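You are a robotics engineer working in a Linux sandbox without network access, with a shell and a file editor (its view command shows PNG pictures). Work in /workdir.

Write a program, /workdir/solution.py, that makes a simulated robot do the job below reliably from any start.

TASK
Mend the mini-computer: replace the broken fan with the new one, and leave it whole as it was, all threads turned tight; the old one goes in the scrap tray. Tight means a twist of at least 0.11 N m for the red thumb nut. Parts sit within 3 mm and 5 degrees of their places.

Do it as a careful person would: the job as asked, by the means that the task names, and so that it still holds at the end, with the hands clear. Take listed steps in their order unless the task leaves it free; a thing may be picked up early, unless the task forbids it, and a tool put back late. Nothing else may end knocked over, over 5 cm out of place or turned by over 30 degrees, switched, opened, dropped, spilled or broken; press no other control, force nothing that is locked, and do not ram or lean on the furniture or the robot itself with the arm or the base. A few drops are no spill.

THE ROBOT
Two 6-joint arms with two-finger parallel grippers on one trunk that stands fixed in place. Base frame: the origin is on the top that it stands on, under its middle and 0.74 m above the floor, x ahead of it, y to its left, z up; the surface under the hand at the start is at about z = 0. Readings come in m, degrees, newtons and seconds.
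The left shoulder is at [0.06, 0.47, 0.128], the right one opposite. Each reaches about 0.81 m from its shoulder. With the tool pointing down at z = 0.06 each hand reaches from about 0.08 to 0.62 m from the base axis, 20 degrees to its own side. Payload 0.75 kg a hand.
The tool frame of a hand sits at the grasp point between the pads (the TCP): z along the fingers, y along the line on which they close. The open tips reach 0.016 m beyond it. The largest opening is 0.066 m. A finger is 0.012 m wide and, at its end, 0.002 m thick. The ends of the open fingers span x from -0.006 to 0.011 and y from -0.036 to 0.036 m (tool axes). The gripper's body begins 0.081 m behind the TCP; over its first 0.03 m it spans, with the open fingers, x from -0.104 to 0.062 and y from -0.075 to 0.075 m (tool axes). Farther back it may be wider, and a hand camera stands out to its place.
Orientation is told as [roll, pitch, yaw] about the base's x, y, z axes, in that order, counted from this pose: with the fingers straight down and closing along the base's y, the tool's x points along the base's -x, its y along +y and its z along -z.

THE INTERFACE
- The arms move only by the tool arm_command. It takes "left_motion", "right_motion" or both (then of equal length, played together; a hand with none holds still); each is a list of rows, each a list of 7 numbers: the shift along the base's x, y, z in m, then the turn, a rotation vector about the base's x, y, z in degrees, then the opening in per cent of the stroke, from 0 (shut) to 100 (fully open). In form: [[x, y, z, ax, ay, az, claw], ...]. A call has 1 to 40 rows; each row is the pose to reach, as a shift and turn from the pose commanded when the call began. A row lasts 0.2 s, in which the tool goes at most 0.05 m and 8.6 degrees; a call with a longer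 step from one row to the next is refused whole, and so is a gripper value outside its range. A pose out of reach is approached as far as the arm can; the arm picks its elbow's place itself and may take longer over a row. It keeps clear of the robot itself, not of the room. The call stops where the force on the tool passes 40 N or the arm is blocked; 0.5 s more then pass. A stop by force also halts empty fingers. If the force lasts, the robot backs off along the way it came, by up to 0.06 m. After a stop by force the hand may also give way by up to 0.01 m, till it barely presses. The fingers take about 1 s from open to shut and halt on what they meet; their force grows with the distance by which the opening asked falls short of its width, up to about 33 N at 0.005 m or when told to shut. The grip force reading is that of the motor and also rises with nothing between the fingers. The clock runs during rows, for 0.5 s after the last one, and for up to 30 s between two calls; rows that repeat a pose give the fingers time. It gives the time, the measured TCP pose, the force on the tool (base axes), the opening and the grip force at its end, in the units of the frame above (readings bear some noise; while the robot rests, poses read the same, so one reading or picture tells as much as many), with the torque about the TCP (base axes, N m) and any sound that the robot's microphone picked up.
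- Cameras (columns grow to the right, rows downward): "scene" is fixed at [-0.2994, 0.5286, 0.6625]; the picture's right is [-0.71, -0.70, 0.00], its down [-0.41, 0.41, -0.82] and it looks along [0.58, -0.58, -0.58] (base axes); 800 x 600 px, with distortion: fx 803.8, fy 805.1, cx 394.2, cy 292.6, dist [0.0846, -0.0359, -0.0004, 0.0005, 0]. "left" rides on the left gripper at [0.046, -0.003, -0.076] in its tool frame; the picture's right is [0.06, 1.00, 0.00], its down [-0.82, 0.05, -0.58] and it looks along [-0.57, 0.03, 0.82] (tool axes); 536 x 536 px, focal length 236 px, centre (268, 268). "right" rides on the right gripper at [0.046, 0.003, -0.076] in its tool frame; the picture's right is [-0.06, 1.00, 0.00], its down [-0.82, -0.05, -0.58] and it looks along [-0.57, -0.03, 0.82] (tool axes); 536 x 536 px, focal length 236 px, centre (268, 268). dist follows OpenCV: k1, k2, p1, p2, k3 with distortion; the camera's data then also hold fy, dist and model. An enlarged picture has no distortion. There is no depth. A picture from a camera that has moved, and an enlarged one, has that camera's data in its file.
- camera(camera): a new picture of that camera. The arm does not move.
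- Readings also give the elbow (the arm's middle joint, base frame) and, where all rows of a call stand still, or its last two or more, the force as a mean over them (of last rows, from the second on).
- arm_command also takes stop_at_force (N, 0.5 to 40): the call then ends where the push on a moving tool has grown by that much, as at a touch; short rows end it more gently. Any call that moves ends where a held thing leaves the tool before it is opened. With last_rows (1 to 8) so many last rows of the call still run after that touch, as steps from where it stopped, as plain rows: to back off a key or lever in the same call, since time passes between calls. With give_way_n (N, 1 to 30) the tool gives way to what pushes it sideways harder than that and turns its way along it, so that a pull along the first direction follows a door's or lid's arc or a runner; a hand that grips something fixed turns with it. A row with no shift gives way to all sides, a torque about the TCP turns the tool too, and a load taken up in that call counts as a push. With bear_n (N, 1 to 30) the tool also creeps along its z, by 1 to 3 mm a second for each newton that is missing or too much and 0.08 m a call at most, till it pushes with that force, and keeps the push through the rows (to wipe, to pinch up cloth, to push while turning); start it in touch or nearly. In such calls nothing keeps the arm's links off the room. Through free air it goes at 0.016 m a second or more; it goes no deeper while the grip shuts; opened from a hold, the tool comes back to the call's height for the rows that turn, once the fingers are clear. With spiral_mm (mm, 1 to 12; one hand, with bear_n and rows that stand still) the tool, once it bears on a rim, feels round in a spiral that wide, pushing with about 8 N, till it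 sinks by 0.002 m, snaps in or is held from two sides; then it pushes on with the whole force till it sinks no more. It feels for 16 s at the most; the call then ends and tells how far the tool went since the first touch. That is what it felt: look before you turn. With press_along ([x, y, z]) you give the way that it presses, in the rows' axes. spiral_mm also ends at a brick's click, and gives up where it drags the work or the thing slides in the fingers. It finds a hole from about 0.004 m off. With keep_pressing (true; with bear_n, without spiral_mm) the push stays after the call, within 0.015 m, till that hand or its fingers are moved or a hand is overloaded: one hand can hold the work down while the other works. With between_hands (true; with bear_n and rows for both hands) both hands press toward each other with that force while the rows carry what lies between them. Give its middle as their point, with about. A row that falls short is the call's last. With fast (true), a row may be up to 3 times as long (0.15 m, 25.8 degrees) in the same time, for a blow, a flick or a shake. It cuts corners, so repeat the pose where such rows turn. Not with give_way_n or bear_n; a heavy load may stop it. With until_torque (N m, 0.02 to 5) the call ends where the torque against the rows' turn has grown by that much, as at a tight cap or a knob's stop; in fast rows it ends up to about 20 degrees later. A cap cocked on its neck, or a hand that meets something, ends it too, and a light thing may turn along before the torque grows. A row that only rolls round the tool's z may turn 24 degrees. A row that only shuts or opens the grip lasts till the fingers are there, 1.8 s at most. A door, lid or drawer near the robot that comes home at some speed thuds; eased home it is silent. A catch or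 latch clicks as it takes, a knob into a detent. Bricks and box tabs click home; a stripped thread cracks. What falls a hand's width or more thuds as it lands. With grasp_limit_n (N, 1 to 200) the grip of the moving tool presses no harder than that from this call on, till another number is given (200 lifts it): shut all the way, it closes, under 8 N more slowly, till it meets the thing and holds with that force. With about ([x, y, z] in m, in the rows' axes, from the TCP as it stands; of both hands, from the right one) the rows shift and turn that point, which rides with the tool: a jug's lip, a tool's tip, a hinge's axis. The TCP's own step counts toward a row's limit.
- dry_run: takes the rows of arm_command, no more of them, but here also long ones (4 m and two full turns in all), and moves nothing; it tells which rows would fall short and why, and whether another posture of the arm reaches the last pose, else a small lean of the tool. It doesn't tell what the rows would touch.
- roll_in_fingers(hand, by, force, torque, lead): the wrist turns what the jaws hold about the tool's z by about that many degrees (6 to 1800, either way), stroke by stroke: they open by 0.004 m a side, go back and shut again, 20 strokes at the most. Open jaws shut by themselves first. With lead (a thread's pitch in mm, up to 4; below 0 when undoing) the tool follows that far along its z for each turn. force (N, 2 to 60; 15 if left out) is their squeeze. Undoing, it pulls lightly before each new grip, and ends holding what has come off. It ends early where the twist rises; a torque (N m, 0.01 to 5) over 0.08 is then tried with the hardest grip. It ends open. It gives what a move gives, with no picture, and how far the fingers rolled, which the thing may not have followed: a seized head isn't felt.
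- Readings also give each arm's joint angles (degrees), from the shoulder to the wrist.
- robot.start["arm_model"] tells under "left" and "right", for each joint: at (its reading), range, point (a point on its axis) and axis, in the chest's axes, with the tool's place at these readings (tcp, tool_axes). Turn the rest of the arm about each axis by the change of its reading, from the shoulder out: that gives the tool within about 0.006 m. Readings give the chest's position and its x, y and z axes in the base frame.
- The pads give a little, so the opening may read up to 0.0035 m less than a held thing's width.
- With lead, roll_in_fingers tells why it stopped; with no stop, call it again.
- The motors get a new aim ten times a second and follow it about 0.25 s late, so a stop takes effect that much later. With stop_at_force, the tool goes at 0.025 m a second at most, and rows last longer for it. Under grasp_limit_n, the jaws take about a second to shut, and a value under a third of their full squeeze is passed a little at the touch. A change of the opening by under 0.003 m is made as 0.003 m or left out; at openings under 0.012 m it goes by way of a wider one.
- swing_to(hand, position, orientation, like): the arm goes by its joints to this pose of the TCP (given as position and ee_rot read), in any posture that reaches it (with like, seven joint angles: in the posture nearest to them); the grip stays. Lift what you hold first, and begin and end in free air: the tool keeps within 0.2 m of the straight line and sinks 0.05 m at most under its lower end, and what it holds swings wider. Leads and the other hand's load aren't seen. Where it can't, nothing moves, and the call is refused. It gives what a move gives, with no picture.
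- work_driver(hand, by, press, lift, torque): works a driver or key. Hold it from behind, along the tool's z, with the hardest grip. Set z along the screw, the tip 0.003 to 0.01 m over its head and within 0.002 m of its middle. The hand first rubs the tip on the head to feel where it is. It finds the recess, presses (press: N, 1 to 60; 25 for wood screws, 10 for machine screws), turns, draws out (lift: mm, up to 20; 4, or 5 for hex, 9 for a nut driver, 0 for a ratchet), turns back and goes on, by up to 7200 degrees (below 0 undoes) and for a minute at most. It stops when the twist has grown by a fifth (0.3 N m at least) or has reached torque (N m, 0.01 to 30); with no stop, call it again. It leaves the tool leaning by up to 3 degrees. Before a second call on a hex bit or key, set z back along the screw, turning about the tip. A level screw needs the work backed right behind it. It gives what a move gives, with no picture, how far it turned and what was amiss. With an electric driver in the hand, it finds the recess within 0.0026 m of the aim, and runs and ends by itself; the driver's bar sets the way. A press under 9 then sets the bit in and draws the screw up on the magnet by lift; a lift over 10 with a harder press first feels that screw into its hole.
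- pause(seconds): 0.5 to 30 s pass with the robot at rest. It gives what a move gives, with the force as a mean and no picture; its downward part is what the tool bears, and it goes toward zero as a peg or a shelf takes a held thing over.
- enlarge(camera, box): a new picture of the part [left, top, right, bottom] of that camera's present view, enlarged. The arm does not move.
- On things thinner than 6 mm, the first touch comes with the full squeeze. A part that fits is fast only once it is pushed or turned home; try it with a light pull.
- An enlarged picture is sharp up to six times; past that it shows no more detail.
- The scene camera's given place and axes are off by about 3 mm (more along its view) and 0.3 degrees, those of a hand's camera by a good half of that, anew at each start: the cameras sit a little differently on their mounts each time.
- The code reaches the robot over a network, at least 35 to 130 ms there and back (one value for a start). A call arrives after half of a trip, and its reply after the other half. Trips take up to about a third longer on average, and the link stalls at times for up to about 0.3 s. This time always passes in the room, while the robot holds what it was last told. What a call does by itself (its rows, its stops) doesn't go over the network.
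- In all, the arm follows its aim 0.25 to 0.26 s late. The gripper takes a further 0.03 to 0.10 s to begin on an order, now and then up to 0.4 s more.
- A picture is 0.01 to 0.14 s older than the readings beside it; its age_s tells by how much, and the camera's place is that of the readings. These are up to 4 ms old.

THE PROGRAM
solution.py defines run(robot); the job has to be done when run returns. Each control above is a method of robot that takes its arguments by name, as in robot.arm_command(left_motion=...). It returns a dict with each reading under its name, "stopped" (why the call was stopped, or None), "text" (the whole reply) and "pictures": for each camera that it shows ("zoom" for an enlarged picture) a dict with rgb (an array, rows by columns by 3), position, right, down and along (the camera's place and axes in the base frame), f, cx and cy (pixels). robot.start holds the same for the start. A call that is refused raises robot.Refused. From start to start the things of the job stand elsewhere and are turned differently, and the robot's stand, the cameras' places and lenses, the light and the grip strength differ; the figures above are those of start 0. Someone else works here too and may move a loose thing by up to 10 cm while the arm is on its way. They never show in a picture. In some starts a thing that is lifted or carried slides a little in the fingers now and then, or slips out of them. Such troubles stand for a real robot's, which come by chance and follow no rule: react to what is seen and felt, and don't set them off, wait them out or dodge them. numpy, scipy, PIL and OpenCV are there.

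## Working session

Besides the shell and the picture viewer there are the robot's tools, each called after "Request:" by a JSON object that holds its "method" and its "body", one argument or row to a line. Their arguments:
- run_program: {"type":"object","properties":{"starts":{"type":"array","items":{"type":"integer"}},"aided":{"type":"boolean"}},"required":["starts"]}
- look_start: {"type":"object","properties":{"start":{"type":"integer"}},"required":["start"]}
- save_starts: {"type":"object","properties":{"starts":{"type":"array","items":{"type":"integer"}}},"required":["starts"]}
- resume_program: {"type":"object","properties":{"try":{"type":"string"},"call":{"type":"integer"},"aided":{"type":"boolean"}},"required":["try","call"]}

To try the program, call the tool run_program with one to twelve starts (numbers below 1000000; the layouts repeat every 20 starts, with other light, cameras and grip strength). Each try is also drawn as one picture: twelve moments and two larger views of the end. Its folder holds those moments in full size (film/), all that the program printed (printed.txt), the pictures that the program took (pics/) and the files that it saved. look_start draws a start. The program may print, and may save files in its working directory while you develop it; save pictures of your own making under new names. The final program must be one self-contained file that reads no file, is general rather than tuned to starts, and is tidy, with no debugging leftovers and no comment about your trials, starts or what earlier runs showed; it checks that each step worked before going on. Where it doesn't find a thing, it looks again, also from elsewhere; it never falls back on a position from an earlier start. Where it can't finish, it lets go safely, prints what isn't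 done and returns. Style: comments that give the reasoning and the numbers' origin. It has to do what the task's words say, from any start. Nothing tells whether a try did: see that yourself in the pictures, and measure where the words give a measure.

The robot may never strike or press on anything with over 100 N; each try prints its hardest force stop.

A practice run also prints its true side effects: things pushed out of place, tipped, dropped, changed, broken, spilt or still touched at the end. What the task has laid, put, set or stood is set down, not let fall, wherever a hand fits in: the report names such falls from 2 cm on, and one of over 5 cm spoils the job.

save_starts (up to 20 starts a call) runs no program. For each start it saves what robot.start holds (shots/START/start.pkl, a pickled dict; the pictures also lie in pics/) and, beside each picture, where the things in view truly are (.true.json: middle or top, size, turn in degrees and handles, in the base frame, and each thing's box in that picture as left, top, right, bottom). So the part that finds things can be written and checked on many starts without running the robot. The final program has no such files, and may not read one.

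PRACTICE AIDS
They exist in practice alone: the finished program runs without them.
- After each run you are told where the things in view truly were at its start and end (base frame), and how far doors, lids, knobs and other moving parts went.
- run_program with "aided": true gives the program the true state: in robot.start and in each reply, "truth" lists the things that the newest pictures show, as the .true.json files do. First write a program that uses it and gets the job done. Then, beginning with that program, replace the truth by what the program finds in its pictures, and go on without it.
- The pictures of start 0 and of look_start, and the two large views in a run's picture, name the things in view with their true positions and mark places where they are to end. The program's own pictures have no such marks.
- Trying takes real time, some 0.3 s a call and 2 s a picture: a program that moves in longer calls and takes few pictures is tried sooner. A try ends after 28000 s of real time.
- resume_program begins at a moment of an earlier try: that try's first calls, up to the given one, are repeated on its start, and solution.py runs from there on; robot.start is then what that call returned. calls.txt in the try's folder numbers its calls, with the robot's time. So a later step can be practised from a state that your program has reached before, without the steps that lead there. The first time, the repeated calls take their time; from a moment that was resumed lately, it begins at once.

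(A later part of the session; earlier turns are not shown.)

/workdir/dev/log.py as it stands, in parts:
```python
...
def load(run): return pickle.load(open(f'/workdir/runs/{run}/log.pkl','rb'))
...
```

View /workdir/runs/039_start454/film.png

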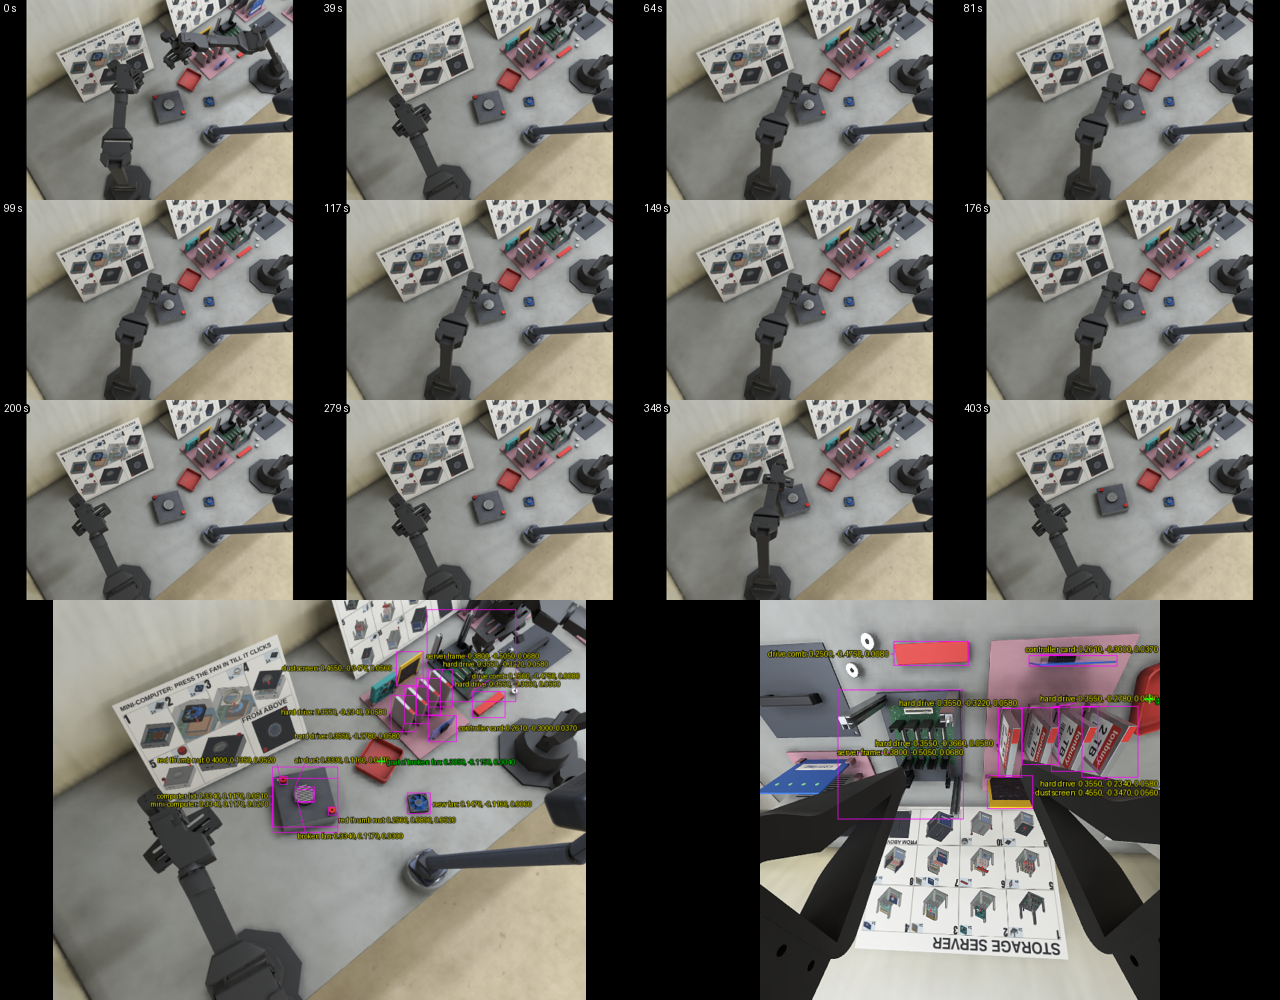

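```bash
cd /workdir; python3 dev/log.py 039_start454 152 200 | cut -c1-200
```

```text
   152 fit#232 _s/survey/hunt/ASKEW STANDING_NUT (326.7 99.0 55.3 y-18.1 t1.7) d [-0.0, -5.1, 25.3, 1.5, -0.7, -18.1] m0.89 s1.00
   152 fit#233 _s/survey/hunt/ASKEW FLIPPED_NUT (330.8 103.9 64.4 y-61.7 t3.0) d [4.1, -0.3, 34.4, -174.4, 32.4, -2.4] m0.76 s1.00
   152 fit#234 _s/survey/hunt/ASKEW LYING_NUT (325.4 96.6 57.8 y143.2 t87.1) d [-1.3, -7.5, 27.8, 36.7, 109.0, 103.7] m0.75 s1.00
   152 NOTE _s/survey/hunt/<genexpr> support STANDING_NUT_SHAPE tilt 1 [1.18]
   152 NOTE _s/survey/hunt/<genexpr> support STANDING_NUT_SHAPE tilt 1 [1.16]
   152 NOTE _s/survey/hunt/<genexpr> support FLIPPED_NUT_SHAPE tilt 175 [1.01]
   152 NOTE _s/survey/hunt/<genexpr> support LYING_NUT_SHAPE tilt 93 [1.07]
153 t240 survey/hunt/travel/drive3 l 28 (395.1 176.7 159.3 y-112.1 t0.2) F [7, -5, 1] Tz 0.04 w65.7   
154 t242 survey/hunt/travel/drive3 l 3 (403.7 196.0 157.9 y-129.6 t0.1) F [5, -4, 0] Tz 0.00 w65.7   
   155 fit#243 _s/survey/hunt/level LID (256.6 85.0 35.3 y-25.9 t3.7) d [4.3, 12.3, -6.7, 3.6, -0.7, -1.6] m0.77 s0.91
   156 fit#245 _s/survey/hunt/ASKEW STANDING_NUT (330.7 112.7 56.5 y-9.6 t2.1) d [4.0, 8.6, 26.5, -2.1, -0.4, -9.6] m0.83 s1.00
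   156 fit#246 _s/survey/hunt/ASKEW FLIPPED_NUT (324.4 105.3 62.8 y-53.5 t4.7) d [-2.3, 1.1, 32.8, 172.1, -35.9, -3.2] m0.58 s1.00
   156 fit#247 _s/survey/hunt/ASKEW LYING_NUT (330.8 112.7 56.4 y-40.4 t88.7) d [4.1, 8.6, 26.4, 87.2, -31.9, -31.4] m0.67 s1.00
   156 NOTE _s/survey/hunt/<genexpr> support STANDING_NUT_SHAPE tilt 1 [1.18 1.12]
   156 NOTE _s/survey/hunt/<genexpr> support STANDING_NUT_SHAPE tilt 1 [1.16 1.12]
   156 NOTE _s/survey/hunt/<genexpr> support FLIPPED_NUT_SHAPE tilt 175 [1.01 0.75]
   156 NOTE _s/survey/hunt/<genexpr> support LYING_NUT_SHAPE tilt 93 [1.07 0.74]
   156 NOTE _s/survey/hunt/<genexpr> support STANDING_NUT_SHAPE tilt 1 [1.23 1.21]
   156 NOTE _s/survey/hunt/<genexpr> support LYING_NUT_SHAPE tilt 91 [0.95 0.85]
   156 NOTE note NOTED thumb nut c[331. 108.  59.] tilt 1 on None askew True | true [([174, 45, 52], -22.0, 0), ([325, 108, 57], -18.0, 0)] n156
157 t272 survey/go_home/travel/drive3 l 2 (403.9 197.0 192.9 y-129.7 t0.2) F [1, -1, -3] Tz -0.02 w65.7   
158 t279 survey/go_home/travel/drive3 l 30 (297.8 423.2 253.9 y-0.1 t0.9) F [3, -1, 2] Tz -0.03 w65.7   
   161 NOTE _run/remove/put_aside choose thumb nut sq0 -> 0.02 left (1.8 s)
162 t282 take/grip/approach/set_fingers l 1 (297.0 424.4 253.6 y0.6 t0.6) F [2, -1, 0] Tz 0.01 w29.6   
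163 t285 grip/approach/travel/drive3 l 11 (330.3 106.5 186.2 y-51.9 t0.7) F [-4, 5, -2] Tz -0.02 w29.6   
164 t286 grip/approach/travel/drive3 l 3 (330.6 110.7 122.2 y-51.7 t3.1) F [0, 0, 1] Tz 0.00 w29.6   
   165 fit#271 grip/approach/look/level LID (249.0 76.5 40.3 y-24.8 t0.2) d [-6.1, -1.1, -1.7, 0.2, 0.0, 1.0] m0.97 s0.54
   165 fit#272 grip/approach/look/level TRAY (308.9 -111.1 0.0 y-69.6 t0.0) d [0.0, 0.0, 0.0, 0.0, 0.0, 0.0] m0.00 s0.00
   166 fit#274 take/grip/approach/look NUT (326.1 104.8 49.7 y-7.1 t0.8) d [-5.1, -2.8, -2.3, 0.1, 0.8, -0.3] m0.90 s1.00
167 t288 take/grip/approach/drive3 l 2 (327.7 106.2 90.9 y-51.9 t2.8) F [1, -1, 1] Tz -0.03 w29.6   
   168 fit#278 grip/approach/look/level LID (248.8 76.7 39.7 y-25.1 t0.6) d [-6.3, -1.0, -2.3, 0.5, 0.1, 0.7] m0.97 s0.49
   168 fit#279 grip/approach/look/level TRAY (308.9 -111.1 0.0 y-69.6 t0.0) d [0.0, 0.0, 0.0, 0.0, 0.0, 0.0] m0.00 s0.00
   169 fit#281 take/grip/approach/look NUT (325.7 104.9 49.4 y-7.2 t0.8) d [-0.3, 0.1, -0.4, 0.3, 0.7, -0.1] m0.83 s1.00
170 t291 take/grip/settle/drive3 l 1 (327.9 104.5 85.8 y-52.2 t2.6) F [0, 1, 2] Tz 0.01 w29.6   
171 t291 take/grip/lower/drive3 l 1 (326.2 105.0 78.4 y-52.1 t2.2) F [1, -2, 1] Tz 0.00 w29.6   
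172 t292 take/grip/lower/drive3 l 1 (325.6 105.7 74.7 y-52.1 t2.1) F [-1, 1, 2] Tz -0.01 w29.6   
173 t293 take/grip/lower/drive3 l 1 (326.3 104.6 72.0 y-52.2 t2.1) F [-1, 1, 1] Tz -0.01 w29.6   
174 t294 take/grip/lower/drive3 l 1 (326.6 104.1 71.5 y-52.2 t2.1) F [1, -1, 2] Tz 0.01 w29.6   
175 t295 take/grip/lower/drive3 l 1 (326.0 104.7 66.2 y-52.2 t2.2) F [1, -1, 2] Tz -0.03 w29.6   
176 t295 take/grip/relax/drive3 l 1 (326.1 104.7 65.9 y-52.2 t2.1) F [-2, 3, 0] Tz 0.02 w29.6   
177 t296 take/grip/shut_on/set_fingers l 1 (325.7 104.5 65.8 y-52.3 t2.0) F [-2, 3, 0] Tz -0.02 w16.1   
178 t298 take/lift2/lift/drive3 l 3 (324.1 106.3 68.3 y-52.2 t1.9) F [-2, 3, -9] Tz -0.03 w15.8   
179 t299 take/lift2/lift/drive3 l 2 (322.5 106.3 73.8 y-52.4 t2.2) F [-1, 0, -12] Tz -0.04 w16.0   
   180 fit#302 ft2/lift/view/inspect_load NUT (321.6 106.9 57.2 y-7.4 t1.6) d [-0.3, 0.1, -0.2, -0.1, -0.5, -0.0] m0.82 s0.79
181 t300 put_aside/set_down/travel/drive3 l 1 (318.5 105.8 83.3 y-52.7 t2.9) F [0, -4, -14] Tz 0.03 w16.1   
182 t303 put_aside/set_down/travel/drive3 l 11 (400.0 136.4 84.8 y-116.6 t4.4) F [-8, 4, -9] Tz -0.01 w16.0   
183 t304 put_aside/set_down/travel/drive3 l 2 (406.7 138.8 60.7 y-115.7 t3.2) F [-12, 9, 30] Tz 0.06 w16.0   
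   184 fit#310 set_down/view/inspect_load NUT (406.7 138.3 46.5 y-70.6 t2.0) d [-0.2, -0.9, 2.1, -0.9, 0.3, -0.0] m0.87 s0.80
185 t305 remove/put_aside/set_down/drive3 l 4 (405.9 138.9 60.7 y-115.6 t3.6) F [-2, 2, 0] Tz -0.04 w15.8 stopped in row 4 (left hand): the force on the tool passed its limit at 51 N (the readings are
   185 MISHAP _run/remove/put_aside/set_down/drive3 ('the left arm was stopped (stopped in row 4 (left hand): the force on the tool passed its limit at 51 N (the readings are from after the stop); the
186 t306 empty_hand/set_down/travel/drive3 l 1 (404.7 140.2 63.8 y-115.6 t3.8) F [1, -1, -11] Tz -0.05 w15.6   
187 t307 y_hand/set_down/travel/get_in_step l swing_to (404.9 138.9 64.3 y-115.8 t3.7) F [-2, 0, -5] Tz -0.03 w15.6   
188 t312 empty_hand/set_down/travel/drive3 l 23 (408.9 142.0 71.4 y43.9 t2.5) F [5, -6, -1] Tz 0.04 w15.6   
189 t314 empty_hand/set_down/travel/drive3 l 3 (408.4 142.4 71.7 y64.6 t2.4) F [4, -4, -2] Tz 0.02 w15.6   
190 t315 empty_hand/set_down/travel/drive3 l 2 (409.4 141.1 61.1 y64.7 t2.4) F [0, 1, 2] Tz 0.01 w14.6 stopped in row 2 (left hand): the force on the tool passed its limit at 40 N (the readings are fr
   190 MISHAP _run/recover/empty_hand/set_down/travel/drive3 ('the left arm was stopped (stopped in row 2 (left hand): the force on the tool passed its limit at 40 N (the readings are from after the s
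191 t316 empty_hand/set_down/travel/drive3 l 1 (409.8 140.8 72.2 y64.3 t2.5) F [1, -2, -3] Tz 0.01 w14.6   
192 t317 y_hand/set_down/travel/get_in_step l swing_to (410.6 140.5 73.6 y64.7 t2.6) F [-3, 4, -1] Tz 0.04 w14.6   
193 t322 empty_hand/set_down/travel/drive3 l 23 (407.4 139.1 64.4 y-97.3 t4.6) F [-5, 4, 0] Tz 0.03 w14.6   
194 t325 empty_hand/set_down/travel/drive3 l 9 (406.0 138.3 64.3 y-161.1 t5.3) F [-4, 3, -1] Tz 0.01 w14.6   
195 t326 empty_hand/set_down/travel/drive3 l 2 (406.7 137.4 61.3 y-160.8 t4.4) F [-3, 2, 0] Tz -0.02 w14.1 stopped in row 2 (left hand): the force on the tool passed its limit at 47 N (the readings ar
   195 MISHAP _run/recover/empty_hand/set_down/travel/drive3 ('the left arm was stopped (stopped in row 2 (left hand): the force on the tool passed its limit at 47 N (the readings are from after the s
196 t327 y_hand/set_down/travel/get_in_step l swing_to (407.1 137.2 61.3 y-160.8 t4.5) F [4, -4, 1] Tz 0.00 w14.1   
197 t330 empty_hand/set_down/travel/drive3 l 13 (410.7 140.6 60.9 y-70.6 t3.6) F [-4, 5, 15] Tz -0.01 w14.1   
198 t331 empty_hand/set_down/travel/drive3 l 1 (410.6 140.5 61.2 y-70.2 t3.3) F [-3, 1, 0] Tz 0.04 w14.1 stopped in row 1 (left hand): the force on the tool passed its limit at 47 N (the readings are 
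   198 MISHAP _run/recover/empty_hand/set_down/travel/drive3 ('the left arm was stopped (stopped in row 1 (left hand): the force on the tool passed its limit at 47 N (the readings are from after the s
199 t333 empty_hand/set_down/travel/drive3 l 1 (411.4 139.4 71.7 y-70.1 t3.3) F [0, -1, -3] Tz -0.05 w14.1   
200 t334 y_hand/set_down/travel/get_in_step l swing_to (408.1 140.8 65.0 y-70.2 t3.2) F [1, -1, 2] Tz -0.03 w14.1   
```

```bash
cd /workdir; cat > w/lifts.py <<'E'
import pickle,glob,numpy as np
R=[]
for f in sorted(glob.glob('runs/03[5-9]_*/log.pkl')):
    L=[e for e in pickle.load(open(f,'rb')) if e['kind']=='call']
    for i,e in enumerate(L[:-2]):
        w=e['where']
        if w.endswith('shut_on/set_fingers') or w.endswith('turn_nut/roll'):
            a,b=L[i+1],L[i+2]
            ok=lambda x:x['where'].replace('/drive3','').endswith('lift') and x['control']=='arm_command'
            if ok(a) and ok(b):
                h='left' if 'left_motion' in a['args'] else 'right'
                if b['r'][h+'_grip_width']>e['r'][h+'_grip_width']+.004: continue
                z=[x['r'][h+'_position'][2]*1e3 for x in (e,a,b)]
                R.append((z[2]-z[0],z[1]-z[0],a['r'][h+'_ft_force'][2],b['r'][h+'_ft_force'][2],b['arms'][h]['load'],f[5:17],b['n']))
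R.sort(key=lambda r:r[0]);print(len(R))
for r in R[:25]: print('%.1f %.1f F %.1f %.1f'%r[:4],*r[4:])
R.sort(key=lambda r:r[3]);print()
for r in R[:12]: print('%.1f %.1f F %.1f %.1f'%r[:4],*r[4:])
E
python3 w/lifts.py; sed -n 1,140p src/20_vision.py
```

```text
459
7.2 6.1 F -4.7 -3.3 broken fan 038_start445 377
8.0 2.5 F -8.8 -11.5 thumb nut 039_start454 179
10.1 7.8 F -5.9 -6.2 lid 038_start446 814
11.0 0.4 F -3.2 -2.7 new fan 038_start441 405
11.4 4.9 F -3.7 -4.3 broken fan 038_start449 498
11.4 0.4 F -5.0 -3.4 broken fan 037_start377 460
11.9 3.7 F -3.9 -4.4 lid 039_start453 364
12.5 5.0 F -3.8 -4.1 new fan 039_start451 489
12.8 2.3 F -3.1 -2.3 new fan 039_start457 662
12.8 6.1 F -3.9 -5.4 thumb nut 039_start460 690
13.5 8.5 F -4.1 -3.4 thumb nut 038_start446 134
13.5 6.5 F -3.7 -3.7 thumb nut 038_start449 317
13.9 3.2 F -4.7 -4.7 lid 038_start446 537
13.9 2.7 F -5.2 -5.5 lid 039_start460 409
14.1 4.1 F -2.8 -2.9 new fan 038_start449 607
14.1 2.6 F -3.9 -4.3 thumb nut 037_start385 688
14.2 2.7 F -3.4 -3.5 air duct 039_start453 396
14.2 3.6 F -4.0 -4.1 thumb nut 039_start461 622
14.2 5.2 F -4.1 -4.8 lid 039_start457 546
14.3 5.2 F -3.8 -3.2 air duct 037_start377 428
14.3 3.8 F -3.8 -3.7 new fan 037_start388 466
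14.3 2.1 F -2.4 -3.1 new fan 038_start440 581
14.6 5.9 F -4.2 -5.1 lid 037_start378 383
14.7 8.9 F -3.1 -3.9 thumb nut 039_start455 464
14.7 3.0 F -3.5 -3.8 air duct 039_start452 846

8.0 2.5 F -8.8 -11.5 thumb nut 039_start454 179
10.1 7.8 F -5.9 -6.2 lid 038_start446 814
15.8 4.4 F -6.3 -6.2 lid 038_start449 392
18.6 7.1 F -4.8 -6.2 lid 037_start373 527
20.0 9.3 F -5.1 -6.1 lid 037_start376 618
20.1 8.0 F -5.2 -6.1 lid 038_start444 556
16.1 5.2 F -6.2 -5.9 lid 039_start453 602
18.1 5.7 F -5.8 -5.9 lid 038_start450 435
19.2 8.4 F -4.7 -5.9 lid 039_start462 745
19.4 8.3 F -5.3 -5.9 lid 038_start445 625
19.7 8.0 F -5.8 -5.9 lid 039_start451 571
17.7 5.7 F -5.4 -5.8 lid 039_start461 406

# ---------------------------------------------------------------- fitting shapes to pictures

# How red, green and blue change on crossing an edge outward. Changes are taken as shares of the
# local value, which makes them independent of the light and of the camera's colour cast.
LIGHTER = np.array([1, 1, 1]) / 3
REDDER = np.array([1.0, -0.5, -0.5])
BLUER = np.array([-1.0, 0.0, 1.0])
WARMER = np.array([1.0, 0.0, 0.0])
ANY = np.zeros(3)


class Edges:
    """Points along the edges of a shape, in its own frame.

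    out points across the edge, tone says how the colour changes that way, and drop is the height
    of the wall under the edge: where that wall faces the camera, its foot is the outline."""

    def __init__(self, point, out, tone, drop=0.0, along=None):
        self.point, self.out = np.array(point, float), np.array(out, float)
        self.tone = np.broadcast_to(tone, self.point.shape)
        self.drop = np.broadcast_to(drop, len(self.point))
        self.along = np.cross(UP, self.out) if along is None else np.array(along, float)

    def __add__(self, other):
        return Edges(*(np.concatenate([getattr(self, k), getattr(other, k)])
                       for k in ("point", "out", "tone", "drop", "along")))

    def __getitem__(self, which):
        return Edges(self.point[which], self.out[which], self.tone[which], self.drop[which], self.along[which])

    def seen_from(self, eye):
        """The points that show from there, with their directions out and along, and their tones."""
        facing = ((eye - self.point) * self.out).sum(1) > 0
        return self.point - (facing * self.drop)[:, None] * UP, self.out, self.along, self.tone


class Aspects:
    """Edges that change with the angle between a thing's axis and the line of sight.

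    table holds them for equal shares of 0 to 180 degrees. Those of a round thing are given as
    seen from its x side, and are turned toward the eye."""

    def __init__(self, table, is_round=False):
        self.table, self.is_round = table, is_round

    def __add__(self, other):
        return Aspects([a + b for a, b in zip(self.table, other.table)], self.is_round)

    def __getitem__(self, which):
        return Aspects([edges[which] for edges in self.table], self.is_round)

    def seen_from(self, eye):
        x, y, z = eye - 7 * MM * UP
        edges = self.table[int(np.arctan2(np.hypot(x, y), z) / np.pi * (len(self.table) - 1e-9))]
        if not self.is_round:
            return edges.seen_from(eye)
        turn = spun(np.degrees(np.arctan2(y, x)))[:3, :3].T
        return edges.point @ turn, edges.out @ turn, edges.along @ turn, edges.tone


def rectangle(half, z, tone, drop=0.0, corner=1.5, n=30):
    """The four sides of a rectangle (mm), without its corners."""
    point, out = [], []
    for o in np.array([[1, 0, 0], [0, 1, 0], [-1, 0, 0], [0, -1, 0]]):
        reach, length = np.broadcast_to(half, 2)[::1 if o[0] else -1]
        s = np.linspace(-1, 1, n)[:, None] * (length - corner)
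        point += list(o * reach + s * np.cross(UP, o) + z * UP)
        out += [o] * n
    return Edges(np.array(point) * MM, out, tone, drop * MM)


def circle(radius, z, tone, drop=0.0, at=(0, 0), n=48):
    a = (np.arange(n) + 0.5) * 2 * np.pi / n
    out = np.c_[np.cos(a), np.sin(a), 0 * a]
    return Edges((out * radius + [*at, z]) * MM, out, tone, drop * MM)


# Points on a fan's blades.
BLADES = (circle(13, 8, ANY, n=24) + circle(18, 8, ANY, n=24)).point


class View:
    """A picture with its camera's pose; hidden marks the pixels that the robot itself covers."""

    def __init__(self, picture, camera_pose=None):
        self.data = picture
        self.pose = self.told_pose(picture) if camera_pose is None else camera_pose
        self.smooth = cv2.GaussianBlur(picture["rgb"].astype(np.float32) + 12, (0, 0), 0.7)
        self.size = np.array(self.smooth.shape[1::-1])
        self.hidden = np.zeros(self.smooth.shape[:2], np.uint8)
        self.focal = np.array([picture["f"], picture.get("fy", picture["f"])])
        self.centre = np.array([picture["cx"], picture["cy"]]) - 0.5
        self.blurred = {}

    @staticmethod
    def told_pose(picture):
        return from_axes([picture[k] for k in ("right", "down", "along")], picture["position"])

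    def project(self, points):
        p = (points - self.pose[:3, 3]) @ self.pose[:3, :3]
        x = p[..., :2] / np.maximum(p[..., 2:], 0.004)
        if self.data.get("dist") is not None:
            k1, k2 = self.data["dist"][:2]
            r2 = np.minimum((x ** 2).sum(-1, keepdims=True), 1.0)
            x = x * (1 + k1 * r2 + k2 * r2 ** 2)
        return x * self.focal + self.centre

    def bench_points(self):
        """Where each pixel's line of sight meets the bench top."""
        x = (np.indices(self.size).T - self.centre) / self.focal
        way = np.dstack([x, np.ones(x.shape[:2])]) @ self.pose[:3, :3].T
        return self.pose[:3, 3] - way * self.pose[2, 3] / np.minimum(way[..., 2:], -0.1)

    def pixel_size(self, point):
        return norm(point - self.pose[:3, 3]) / self.focal[0]

    def hide(self, points, margin=2):
        """Mark the convex body with these corners as covering what lies behind it."""
        hull = cv2.convexHull(np.round(self.project(points)).astype(np.int32))
        cv2.fillConvexPoly(self.hidden, hull, 1)
        cv2.polylines(self.hidden, [hull], True, 1, 2 * margin + 1)

    def simplified(self, shape, T):
        """This view without the stripes of a shape at about T. The dark gaps of a grille are closed.
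        For a knurled red thing the first channel tells only what is red, and the others the light."""
        if not (shape.stripes or shape.red):
            return self
        view = copy.copy(self)
        view.blurred = {}
        if shape.red:
            red, green = self.smooth[..., :1], self.smooth[..., 1:2]
            view.smooth = np.dstack([1 + np.clip(4 * (red - green) / (red + green) - 0.3, 0, 1), red, red])
        else:
            middle, beside = self.project(apply(T, [(0, 0, shape.top), (shape.stripes, 0, shape.top)]))
            size = 2 * int(min(norm(beside - middle), 40) / 2) + 3
            view.smooth = cv2.morphologyEx(self.smooth, cv2.MORPH_CLOSE,
                                           cv2.getStructuringElement(cv2.MORPH_ELLIPSE, (size, size)))
        return view
```

```bash
cd /workdir; python3 dev/log.py 039_start455 163 215 | cut -c1-190 | grep -v "support\|level"
```

```text
   163 fit#270 _s/survey/hunt/ASKEW STANDING_NUT (364.5 195.8 53.6 y-0.6 t1.0) d [1.2, 8.5, 23.6, -0.8, -0.5, -0.6] m0.81 s1.00
   163 fit#271 _s/survey/hunt/ASKEW FLIPPED_NUT (367.6 193.8 65.7 y-52.5 t0.6) d [4.3, 6.4, 35.7, 179.5, 2.6, -0.4] m0.59 s1.00
   163 fit#272 _s/survey/hunt/ASKEW LYING_NUT (360.3 199.6 59.0 y51.5 t89.6) d [-3.0, 12.2, 29.0, 83.9, 40.0, 40.1] m0.70 s1.00
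   163 NOTE note NOTED thumb nut c[366. 193.  60.] tilt 1 on case askew False | true [([366, 184, 57], -172.0, 0), ([258, 60, 52], -176.0, 0)] n163
164 t311 survey/go_home/travel/drive3 l 1 (270.5 267.1 190.3 y-40.1 t0.4) F [1, 0, -3] Tz 0.02 w65.7   
165 t312 survey/go_home/travel/drive3 l 6 (298.8 420.9 252.4 y0.2 t3.7) F [1, 0, -3] Tz 0.02 w65.7   
169 t314 come_over_nut/approach/set_fingers l 1 (298.5 421.1 253.5 y0.2 t3.7) F [1, 0, -2] Tz 0.01 w35.6   
170 t320 approach/overlook/travel/drive3 l 22 (312.4 119.9 185.9 y-119.9 t4.7) F [-3, 4, -2] Tz 0.00 w35.6   
171 t321 approach/overlook/travel/drive3 l 2 (312.6 121.2 153.8 y-120.3 t4.1) F [3, -4, 1] Tz 0.02 w35.6   
   172 fit#298 nut/approach/overlook/look LID (309.5 128.2 41.4 y7.3 t0.3) d [-7.7, -0.7, -0.6, -0.3, -0.1, -0.4] m0.96 s0.84
173 t322 crew/come_over_nut/approach/drive3 l 4 (361.2 193.2 89.6 y-120.0 t4.1) F [6, -5, 0] Tz -0.02 w35.6   
   174 fit#302 ome_over_nut/approach/look NUT (364.0 189.6 51.3 y7.3 t0.0) d [4.6, -4.0, 1.3, -0.0, 0.0, -0.0] m0.73 s1.00
175 t324 nscrew/come_over_nut/settle/drive3 l 1 (364.0 188.6 95.6 y-120.1 t4.2) F [-5, 3, -1] Tz -0.03 w35.6   
176 t324 nscrew/come_over_nut/settle/drive3 l 1 (364.6 189.4 87.3 y-120.1 t3.9) F [0, 0, 3] Tz -0.01 w35.6   
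177 t325 emove/unscrew/come_over_nut/drive3 l 2 (364.1 189.9 73.8 y-120.0 t3.8) F [0, -1, 2] Tz -0.05 w35.6   
   178 fit#310 n/remove/unscrew/centre_on NUT (364.0 189.5 49.8 y7.3 t0.0) d [0.0, -0.0, -0.2, -0.0, 0.0, -0.0] m0.70 s1.00
179 t327 screw/turn_nut/shut_on/set_fingers l 1 (363.4 188.9 73.4 y-120.1 t4.2) F [1, -2, 5] Tz -0.08 w16.8   
180 t330 remove/unscrew/turn_nut/roll l 7 (354.4 183.3 73.1 y37.9 t5.0) F [-1, 1, 0] Tz 0.04 w0.0 stopped in row 7 (left hand): the held thing left the tool; the commanded pose is now the me
   180 MISHAP _run/remove/unscrew/turn_nut/roll ('the left arm was stopped (stopped in row 7 (left hand): the held thing left the tool; the commanded pose is now the measured one)',)
181 t330 empty_hand/let_go/relax/drive3 l 1 (354.7 182.4 73.0 y37.8 t4.9) F [0, 0, 1] Tz 0.02 w0.0   
182 t332 over/empty_hand/let_go/set_fingers l 1 (355.2 181.9 72.9 y37.7 t4.9) F [2, -2, 2] Tz -0.01 w15.8   
183 t333 recover/empty_hand/let_go/drive3 l 4 (355.2 182.3 101.1 y37.5 t5.1) F [1, 0, -4] Tz 0.01 w15.8   
184 t334 survey/go_home/travel/get_in_step l swing_to (355.4 182.3 101.4 y37.5 t5.1) F [2, -2, 0] Tz -0.02 w15.8   
185 t335 survey/go_home/travel/drive3 l 4 (355.4 183.0 195.5 y37.9 t5.0) F [1, 0, -3] Tz -0.02 w15.8   
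186 t338 survey/go_home/travel/drive3 l 11 (297.6 424.0 255.1 y-0.3 t3.7) F [4, -1, 2] Tz 0.01 w15.8   
193 t341 come_over_nut/approach/set_fingers l 1 (296.3 425.0 255.0 y-0.3 t3.6) F [3, -1, 2] Tz 0.00 w36.0   
194 t346 approach/overlook/travel/drive3 l 22 (310.5 112.4 186.1 y-100.3 t4.4) F [-4, 5, -2] Tz 0.00 w36.0   
195 t347 approach/overlook/travel/drive3 l 2 (312.4 115.2 151.6 y-100.1 t4.3) F [4, -6, 0] Tz -0.01 w36.0   
   196 fit#338 nut/approach/overlook/look LID (311.4 128.6 42.4 y5.5 t0.1) d [-2.5, 3.9, 0.4, -0.1, 0.0, -1.8] m0.99 s0.80
197 t349 crew/come_over_nut/approach/drive3 l 4 (365.1 192.5 92.4 y-101.4 t4.1) F [5, -5, 0] Tz -0.01 w36.0   
   198 fit#342 ome_over_nut/approach/look NUT (368.1 187.6 49.8 y5.5 t0.0) d [4.5, -4.4, -0.2, -0.0, 0.0, -0.0] m0.87 s1.00
199 t350 nscrew/come_over_nut/settle/drive3 l 1 (367.8 186.3 87.5 y-100.3 t4.3) F [-4, 3, 0] Tz -0.03 w36.0   
200 t351 emove/unscrew/come_over_nut/drive3 l 2 (369.2 187.7 72.4 y-100.0 t4.3) F [1, 0, 2] Tz 0.02 w36.0   
   201 fit#348 n/remove/unscrew/centre_on NUT (367.8 187.3 50.2 y5.5 t0.0) d [-0.3, -0.3, 0.2, -0.0, 0.0, -0.0] m0.86 s1.00
202 t352 unscrew/centre_on/settle/drive3 l 1 (367.7 187.0 78.6 y-100.0 t4.0) F [0, 0, -3] Tz 0.03 w36.0   
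203 t353 unscrew/centre_on/settle/drive3 l 1 (368.0 187.7 72.6 y-100.1 t4.1) F [1, -1, 2] Tz -0.02 w36.0   
204 t354 screw/turn_nut/shut_on/set_fingers l 1 (368.0 187.8 71.7 y-100.2 t4.1) F [0, 0, 6] Tz -0.05 w15.5   
205 t357 remove/unscrew/turn_nut/roll l 7 (360.1 184.4 70.9 y24.3 t4.9) F [-1, 2, 0] Tz 0.05 w0.0 stopped in row 6 (left hand): the held thing left the tool; the commanded pose is now the me
   205 MISHAP _run/remove/unscrew/turn_nut/roll ('the left arm was stopped (stopped in row 6 (left hand): the held thing left the tool; the commanded pose is now the measured one)',)
206 t358 empty_hand/let_go/relax/drive3 l 1 (360.4 183.5 70.7 y24.2 t4.8) F [0, 0, 2] Tz -0.02 w0.0   
207 t358 over/empty_hand/let_go/set_fingers l 1 (360.2 183.2 70.4 y23.6 t4.9) F [0, -1, 1] Tz -0.02 w15.8   
208 t360 recover/empty_hand/let_go/drive3 l 4 (360.3 183.8 97.2 y23.5 t5.2) F [1, -1, -3] Tz -0.01 w15.8   
209 t361 survey/go_home/travel/drive3 l 1 (360.7 183.6 98.3 y23.5 t5.1) F [1, -1, -4] Tz 0.04 w15.8   
210 t362 survey/go_home/travel/get_in_step l swing_to (360.7 183.6 98.5 y23.5 t5.1) F [2, -2, -1] Tz 0.03 w15.8   
211 t363 survey/go_home/travel/drive3 l 4 (359.9 184.2 195.5 y23.6 t5.0) F [1, -2, -3] Tz 0.01 w15.8   
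212 t365 survey/go_home/travel/drive3 l 9 (298.2 422.1 254.8 y0.2 t3.8) F [4, 0, 2] Tz 0.02 w15.8   
```

```bash
cd /workdir; export OMP_NUM_THREADS=1; cat > /tmp/t.py <<'E'
import pickle,sys,numpy as np
np.set_printoptions(precision=2,suppress=True,linewidth=200)
L=pickle.load(open('runs/%s/log.pkl'%sys.argv[1],'rb'))
for e in L:
    if e['kind']=='call' and int(sys.argv[2])<=e['n']<=int(sys.argv[3]):
        s=''
        for t in e['truth'] or []:
            if 'centre' in t and('nut' in t['name'] or 'mini' in t['name']): s+=' %s %s y%.0f t%.1f'%(t['name'][-8:],np.array(t['centre'])*1e3,t['yaw'],t['tilt'])
        print(e['n'],e['where'][-22:],s)
        if e['where'].endswith('turn_nut/roll'): print('   ',np.array(e['args']['left_motion'])[-1],e['r']['left_joint angles'],e['text'])
        if e['where'].endswith('shut_on/set_fingers'): print('   ',e['r']['left_joint angles'],e['arms']['left']['error'],e['arms']['left']['lag'].T)
E
python3 /tmp/t.py 039_start455 126 142;python3 /tmp/t.py 039_start455 172 206 | grep -v "drive3 $"; python3 dev/log.py 039_start455 120 142 | cut -c1-150; python3 dev/fits.py 039_start455 3 420 302 310 348 -c
```

```text
126 entre_on/settle/drive3  computer [312. 122.  27.] y-176 t0.0 humb nut [366. 184.  57.] y-119 t0.0 humb nut [258.  60.  52.] y-176 t0.0
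127 entre_on/settle/drive3  computer [312. 122.  27.] y-176 t0.0 humb nut [366. 184.  57.] y-119 t0.0 humb nut [258.  60.  52.] y-176 t0.0
128 ut/shut_on/set_fingers  computer [312. 122.  27.] y-176 t0.0 humb nut [365. 184.  57.] y-118 t0.0 humb nut [258.  60.  52.] y-176 t0.0
    [40.9, 17.4, 0.0, 97.3, 4.4, 67.1, -80.7] [-0.01  4.06 -1.28] [[-0.04 -0.83 -0.51  0.18  0.09 -0.08]
 [ 0.15  0.76  0.42  0.13  0.17  0.12]]
129 /unscrew/turn_nut/roll  computer [312. 122.  27.] y-176 t0.0 humb nut [366. 184.  57.] y41 t1.0 humb nut [258.  60.  52.] y-176 t0.0
    [  0.     0.     0.    10.05   6.7  159.54   0.  ] [40.8, 17.4, 0.0, 97.2, 4.6, 66.9, 78.1] []
130 /turn_back/set_fingers  computer [312. 122.  27.] y-176 t0.0 humb nut [366. 184.  57.] y41 t0.0 humb nut [258.  60.  52.] y-176 t0.0
131 unscrew/turn_back/roll  computer [312. 122.  27.] y-176 t0.0 humb nut [366. 184.  57.] y41 t0.0 humb nut [258.  60.  52.] y-176 t0.0
132 unscrew/centre_on/view  computer [312. 122.  27.] y-176 t0.0 humb nut [366. 184.  57.] y41 t0.0 humb nut [258.  60.  52.] y-176 t0.0
133 entre_on/settle/drive3  computer [312. 122.  27.] y-176 t0.0 humb nut [366. 184.  57.] y41 t0.0 humb nut [258.  60.  52.] y-176 t0.0
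134 entre_on/settle/drive3  computer [312. 122.  27.] y-176 t0.0 humb nut [366. 184.  57.] y41 t0.0 humb nut [258.  60.  52.] y-176 t0.0
135 ut/shut_on/set_fingers  computer [312. 122.  27.] y-176 t0.0 humb nut [365. 184.  57.] y36 t0.0 humb nut [258.  60.  52.] y-176 t0.0
    [40.8, 17.2, 0.0, 97.5, 4.4, 66.7, -81.0] [-0.01  4.06 -1.28] [[-0.02 -0.78 -0.57  0.17  0.09 -0.04]
 [ 0.15  0.76  0.42  0.13  0.17  0.11]]
136 /unscrew/turn_nut/roll  computer [312. 122.  27.] y-176 t0.0 humb nut [365. 184.  57.] y-164 t1.0 humb nut [258.  60.  52.] y-176 t0.0
    [  0.     0.     0.    10.06   6.65 159.54   0.  ] [40.8, 17.3, 0.0, 97.4, 4.7, 67.0, 78.3] []
137 crew/lift2/lift/drive3  computer [312. 122.  27.] y-176 t0.0 humb nut [366. 184.  65.] y-164 t1.0 humb nut [258.  60.  52.] y-176 t0.0
138 crew/lift2/lift/drive3  computer [312. 122.  27.] y-176 t0.0 humb nut [366. 183.  76.] y-164 t1.0 humb nut [258.  60.  52.] y-176 t0.0
139 nscrew/lift2/lift/view  computer [312. 122.  27.] y-176 t0.0 humb nut [366. 183.  76.] y-164 t1.0 humb nut [258.  60.  52.] y-176 t0.0
140 set_down/travel/drive3  computer [312. 122.  27.] y-176 t0.0 humb nut [366. 183.  81.] y-164 t1.0 humb nut [258.  60.  52.] y-176 t0.0
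141 set_down/travel/drive3  computer [312. 122.  27.] y-176 t0.0 humb nut [366. 184.  57.] y-172 t0.0 humb nut [258.  60.  52.] y-176 t0.0
142 set_down/travel/drive3  computer [312. 122.  27.] y-176 t0.0 humb nut [366. 184.  57.] y-172 t0.0 humb nut [258.  60.  52.] y-176 t0.0
172 ach/overlook/look/view  computer [312. 122.  27.] y-176 t0.0 humb nut [366. 184.  57.] y-172 t0.0 humb nut [258.  60.  52.] y-176 t0.0
173 er_nut/approach/drive3  computer [312. 122.  27.] y-176 t0.0 humb nut [366. 184.  57.] y-172 t0.0 humb nut [258.  60.  52.] y-176 t0.0
174 nut/approach/look/view  computer [312. 122.  27.] y-176 t0.0 humb nut [366. 184.  57.] y-172 t0.0 humb nut [258.  60.  52.] y-176 t0.0
175 over_nut/settle/drive3  computer [312. 122.  27.] y-176 t0.0 humb nut [366. 184.  57.] y-172 t0.0 humb nut [258.  60.  52.] y-176 t0.0
176 over_nut/settle/drive3  computer [312. 122.  27.] y-176 t0.0 humb nut [366. 184.  57.] y-172 t0.0 humb nut [258.  60.  52.] y-176 t0.0
177 w/come_over_nut/drive3  computer [312. 122.  27.] y-176 t0.0 humb nut [366. 184.  57.] y-172 t0.0 humb nut [258.  60.  52.] y-176 t0.0
178 unscrew/centre_on/view  computer [312. 122.  27.] y-176 t0.0 humb nut [366. 184.  57.] y-172 t0.0 humb nut [258.  60.  52.] y-176 t0.0
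179 ut/shut_on/set_fingers  computer [312. 122.  27.] y-176 t0.0 humb nut [366. 184.  57.] y-172 t0.0 humb nut [258.  60.  52.] y-176 t0.0
    [40.9, 17.0, 0.0, 97.5, 4.4, 66.7, -81.0] [-0.    3.95 -1.33] [[ 0.01 -0.89 -0.46  0.13  0.02 -0.19]
 [ 0.21  0.67  0.47  0.13  0.2   0.14]]
180 /unscrew/turn_nut/roll  computer [314. 122.  27.] y-178 t0.0 humb nut [370. 182.  57.] y-173 t0.0 humb nut [259.  61.  52.] y-178 t0.0
    [  0.     0.     0.     9.5    6.75 159.58   0.  ] [42.0, 16.9, 0.0, 97.8, 5.1, 67.1, 77.7] ['stopped in row 7 (left hand): the held thing left the tool; the commanded pose is now the measured one']
181 nd/let_go/relax/drive3  computer [314. 122.  27.] y-178 t0.0 humb nut [370. 182.  57.] y-173 t0.0 humb nut [259.  61.  52.] y-178 t0.0
182 and/let_go/set_fingers  computer [314. 122.  27.] y-178 t0.0 humb nut [370. 182.  57.] y-173 t0.0 humb nut [259.  61.  52.] y-178 t0.0
183 pty_hand/let_go/drive3  computer [314. 122.  27.] y-178 t0.0 humb nut [370. 182.  57.] y-173 t0.0 humb nut [259.  61.  52.] y-178 t0.0
184 ome/travel/get_in_step  computer [314. 122.  27.] y-178 t0.0 humb nut [370. 182.  57.] y-173 t0.0 humb nut [259.  61.  52.] y-178 t0.0
185 /go_home/travel/drive3  computer [314. 122.  27.] y-178 t0.0 humb nut [370. 182.  57.] y-173 t0.0 humb nut [259.  61.  52.] y-178 t0.0
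186 /go_home/travel/drive3  computer [314. 122.  27.] y-178 t0.0 humb nut [370. 182.  57.] y-173 t0.0 humb nut [259.  61.  52.] y-178 t0.0
187 _run/recover/_s/survey  computer [314. 122.  27.] y-178 t0.0 humb nut [370. 182.  57.] y-173 t0.0 humb nut [259.  61.  52.] y-178 t0.0
188 /survey/<genexpr>/view  computer [314. 122.  27.] y-178 t0.0 humb nut [370. 182.  57.] y-173 t0.0 humb nut [259.  61.  52.] y-178 t0.0
189 /survey/<genexpr>/view  computer [314. 122.  27.] y-178 t0.0 humb nut [370. 182.  57.] y-173 t0.0 humb nut [259.  61.  52.] y-178 t0.0
190 move/unscrew/_s/survey  computer [314. 122.  27.] y-178 t0.0 humb nut [370. 182.  57.] y-173 t0.0 humb nut [259.  61.  52.] y-178 t0.0
191 /survey/<genexpr>/view  computer [314. 122.  27.] y-178 t0.0 humb nut [370. 182.  57.] y-173 t0.0 humb nut [259.  61.  52.] y-178 t0.0
192 /survey/<genexpr>/view  computer [314. 122.  27.] y-178 t0.0 humb nut [370. 182.  57.] y-173 t0.0 humb nut [259.  61.  52.] y-178 t0.0
193 t/approach/set_fingers  computer [314. 122.  27.] y-178 t0.0 humb nut [370. 182.  57.] y-173 t0.0 humb nut [259.  61.  52.] y-178 t0.0
194 overlook/travel/drive3  computer [314. 122.  27.] y-178 t0.0 humb nut [370. 182.  57.] y-173 t0.0 humb nut [259.  61.  52.] y-178 t0.0
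195 overlook/travel/drive3  computer [314. 122.  27.] y-178 t0.0 humb nut [370. 182.  57.] y-173 t0.0 humb nut [259.  61.  52.] y-178 t0.0
196 ach/overlook/look/view  computer [314. 122.  27.] y-178 t0.0 humb nut [370. 182.  57.] y-173 t0.0 humb nut [259.  61.  52.] y-178 t0.0
197 er_nut/approach/drive3  computer [314. 122.  27.] y-178 t0.0 humb nut [370. 182.  57.] y-173 t0.0 humb nut [259.  61.  52.] y-178 t0.0
198 nut/approach/look/view  computer [314. 122.  27.] y-178 t0.0 humb nut [370. 182.  57.] y-173 t0.0 humb nut [259.  61.  52.] y-178 t0.0
199 over_nut/settle/drive3  computer [314. 122.  27.] y-178 t0.0 humb nut [370. 182.  57.] y-173 t0.0 humb nut [259.  61.  52.] y-178 t0.0
200 w/come_over_nut/drive3  computer [314. 122.  27.] y-178 t0.0 humb nut [370. 182.  57.] y-173 t0.0 humb nut [259.  61.  52.] y-178 t0.0
201 unscrew/centre_on/view  computer [314. 122.  27.] y-178 t0.0 humb nut [370. 182.  57.] y-173 t0.0 humb nut [259.  61.  52.] y-178 t0.0
202 entre_on/settle/drive3  computer [314. 122.  27.] y-178 t0.0 humb nut [370. 182.  57.] y-173 t0.0 humb nut [259.  61.  52.] y-178 t0.0
203 entre_on/settle/drive3  computer [314. 122.  27.] y-178 t0.0 humb nut [370. 182.  57.] y-173 t0.0 humb nut [259.  61.  52.] y-178 t0.0
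204 ut/shut_on/set_fingers  computer [314. 122.  27.] y-178 t0.0 humb nut [370. 182.  57.] y-173 t0.0 humb nut [259.  61.  52.] y-178 t0.0
    [40.6, 17.9, 0.0, 96.5, 4.2, 67.0, -61.3] [-0.    4.   -1.28] [[ 0.05 -0.89 -0.46  0.04  0.    0.02]
 [ 0.12  0.66  0.53  0.11  0.22  0.17]]
205 /unscrew/turn_nut/roll  computer [318. 121.  27.] y178 t0.0 humb nut [378. 178.  57.] y-177 t0.0 humb nut [259.  65.  52.] y178 t0.0
    [  0.     0.     0.     9.48   6.82 159.57   0.  ] [41.4, 17.8, 0.0, 97.0, 4.9, 67.3, 63.7] ['stopped in row 6 (left hand): the held thing left the tool; the commanded pose is now the measured one']
206 nd/let_go/relax/drive3  computer [318. 121.  27.] y178 t0.0 humb nut [378. 178.  57.] y-177 t0.0 humb nut [259.  65.  52.] y178 t0.0
120 t170 unscrew/centre_on/settle/drive3 l 1 (363.9 188.3 74.3 y-120.2 t4.3) F [0, 1, 2] Tz -0.03 w29.7   
121 t171 screw/turn_nut/shut_on/set_fingers l 1 (363.7 189.0 72.0 y-119.8 t4.3) F [1, -1, 5] Tz 0.01 w15.8   
122 t173 remove/unscrew/turn_nut/roll l 7 (363.8 188.6 72.2 y39.6 t4.4) F [-2, 1, 3] Tz -0.03 w15.8   
123 t174 move/unscrew/turn_back/set_fingers l 1 (363.6 188.7 72.1 y39.9 t4.5) F [2, 0, 2] Tz -0.04 w29.7   
124 t176 remove/unscrew/turn_back/roll l 7 (363.3 188.9 71.7 y-119.8 t4.6) F [1, 0, 1] Tz -0.01 w29.7   
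   125 fit#190 n/remove/unscrew/centre_on NUT (364.1 189.4 49.5 y6.8 t0.0) d [0.0, 0.3, -0.5, -0.0, 0.0, 0.0] m0.77 s1.00
126 t177 unscrew/centre_on/settle/drive3 l 1 (363.5 189.2 80.1 y-119.8 t4.3) F [0, 0, -3] Tz 0.03 w29.7   
127 t178 unscrew/centre_on/settle/drive3 l 1 (363.8 188.4 74.0 y-119.8 t4.3) F [1, 0, 3] Tz -0.03 w29.7   
128 t179 screw/turn_nut/shut_on/set_fingers l 1 (363.3 189.0 72.4 y-119.8 t4.4) F [-2, 2, 2] Tz 0.01 w16.8   
129 t181 remove/unscrew/turn_nut/roll l 7 (364.1 188.9 72.4 y39.3 t4.5) F [0, -1, 4] Tz -0.07 w16.8   
130 t182 move/unscrew/turn_back/set_fingers l 1 (363.4 189.2 71.4 y39.9 t4.5) F [-1, 1, 0] Tz 0.00 w29.7   
131 t184 remove/unscrew/turn_back/roll l 7 (363.5 189.3 70.7 y-119.7 t4.7) F [1, -2, 2] Tz -0.06 w29.7   
   132 fit#200 n/remove/unscrew/centre_on NUT (364.5 188.9 49.4 y6.8 t0.0) d [0.4, -0.5, -0.6, -0.0, 0.0, 0.0] m0.70 s1.00
133 t185 unscrew/centre_on/settle/drive3 l 1 (363.8 189.6 79.3 y-120.1 t4.4) F [0, 0, -4] Tz 0.00 w29.7   
134 t186 unscrew/centre_on/settle/drive3 l 1 (363.8 189.3 73.5 y-120.0 t4.3) F [0, -1, 2] Tz -0.03 w29.7   
135 t187 screw/turn_nut/shut_on/set_fingers l 1 (363.9 189.2 72.0 y-120.0 t4.3) F [2, -1, 6] Tz -0.03 w15.8   
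136 t189 remove/unscrew/turn_nut/roll l 7 (362.8 188.4 72.2 y39.5 t4.6) F [-1, 1, 2] Tz -0.02 w15.8   
137 t190 unscrew/lift2/lift/drive3 l 3 (363.5 187.9 80.2 y39.6 t4.7) F [0, 0, -4] Tz 0.00 w15.8   
138 t192 unscrew/lift2/lift/drive3 l 2 (363.0 187.8 91.2 y39.7 t4.7) F [1, 0, -4] Tz 0.02 w15.8   
   139 fit#212 ft2/lift/view/inspect_load NUT (363.3 188.2 67.1 y7.0 t0.5) d [-0.9, -0.7, -1.9, -0.3, 0.3, 0.0] m0.87 s0.81
   139 fit#213 screw/lift2/lift/<genexpr> LID (314.2 123.9 38.5 y8.2 t1.3) d [0.4, -0.5, -3.5, 1.3, 0.1, 1.4] m1.00 s0.33
   139 fit#214 screw/lift2/lift/<genexpr> LID (309.3 127.5 49.8 y7.3 t1.1) d [-4.5, 3.1, -4.2, -1.0, 0.3, 0.5] m0.61 s0.31
140 t195 unscrew/set_down/travel/drive3 l 1 (363.0 187.7 96.0 y39.6 t4.9) F [1, 0, -3] Tz 0.04 w15.8   
141 t196 unscrew/set_down/travel/drive3 l 2 (363.0 187.1 97.2 y39.6 t4.9) F [0, -1, -3] Tz 0.01 w25.7   
142 t197 unscrew/set_down/travel/drive3 r pause (296.8 -424.6 255.8 y-0.1 t1.0) F [0, 0, 1] Tz -0.04 w66.0   
   142 NOTE drop DROP thumb nut at [363. 188.  72.] n142
```

View /workdir/w/o.png

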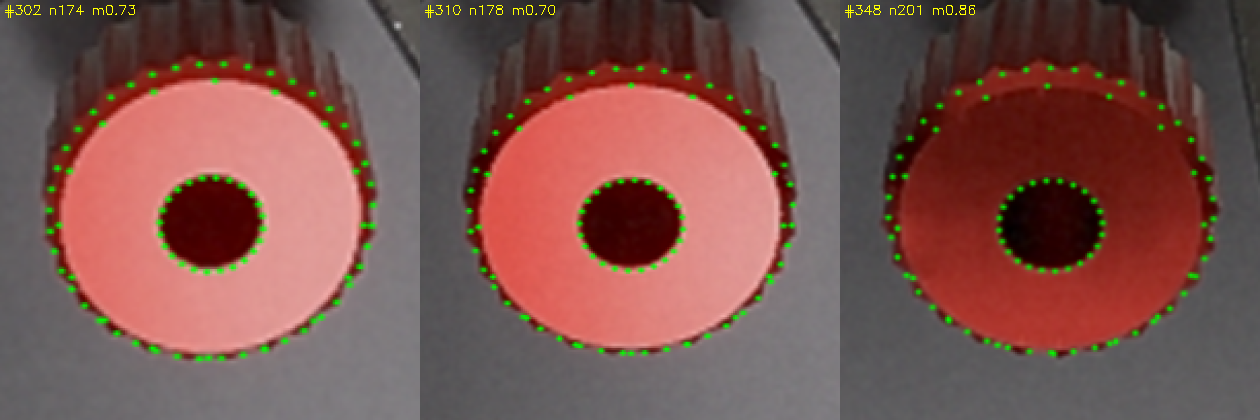

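```bash
cd /workdir; cat > /tmp/t2.py <<'E'
import pickle,sys,glob,numpy as np
np.set_printoptions(precision=1,suppress=True,linewidth=200)
for f in sorted(glob.glob('runs/03[89]_*/log.pkl')):
    L=pickle.load(open(f,'rb'));watch=0;prev=None
    for e in L:
        if e['kind']=='note' and 'NOTED thumb' in e['text'] and ', 57]' in e['text']: watch=7;print(f[5:17],e['text'][:70])
        if e['kind']=='call':
            h='left' if 'left_motion' in e['args'] else 'right'
            nuts=[t for t in e['truth'] or [] if 'nut' in t['name'] and 'centre' in t]
            if nuts:
                t=min(nuts,key=lambda t:np.linalg.norm(np.array(t['centre'])-e['r'][h+'_position']))
                if watch and (e['where'].endswith('turn_nut/roll') or e['where'].endswith('lift/drive3')):
                    watch-=1;print('   ',e['n'],e['where'][-26:],'z %.0f->%.0f yaw %+.0f'%(prev['centre'][2]*1e3,t['centre'][2]*1e3,(t['yaw']-prev['yaw']+180)%360-180),'w%.1f'%(e['r'][h+'_grip_width']*1e3),'T',e['r'][h+'_torque'][2],'F',e['r'][h+'_ft_force'][2],(e['r']['stopped'] or '')[:40],e['r'].get('heard') or '')
                prev=t
E
python3 /tmp/t2.py
```

```text
Traceback (most recent call last):
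  File "/tmp/t2.py", line 11, in <module>
    t=min(nuts,key=lambda t:np.linalg.norm(np.array(t['centre'])-e['r'][h+'_position']))
  File "/tmp/t2.py", line 11, in <lambda>
    t=min(nuts,key=lambda t:np.linalg.norm(np.array(t['centre'])-e['r'][h+'_position']))
                                                                 ~~~~~~^^^^^^^^^^^^^^^
KeyError: 'right_position'
```

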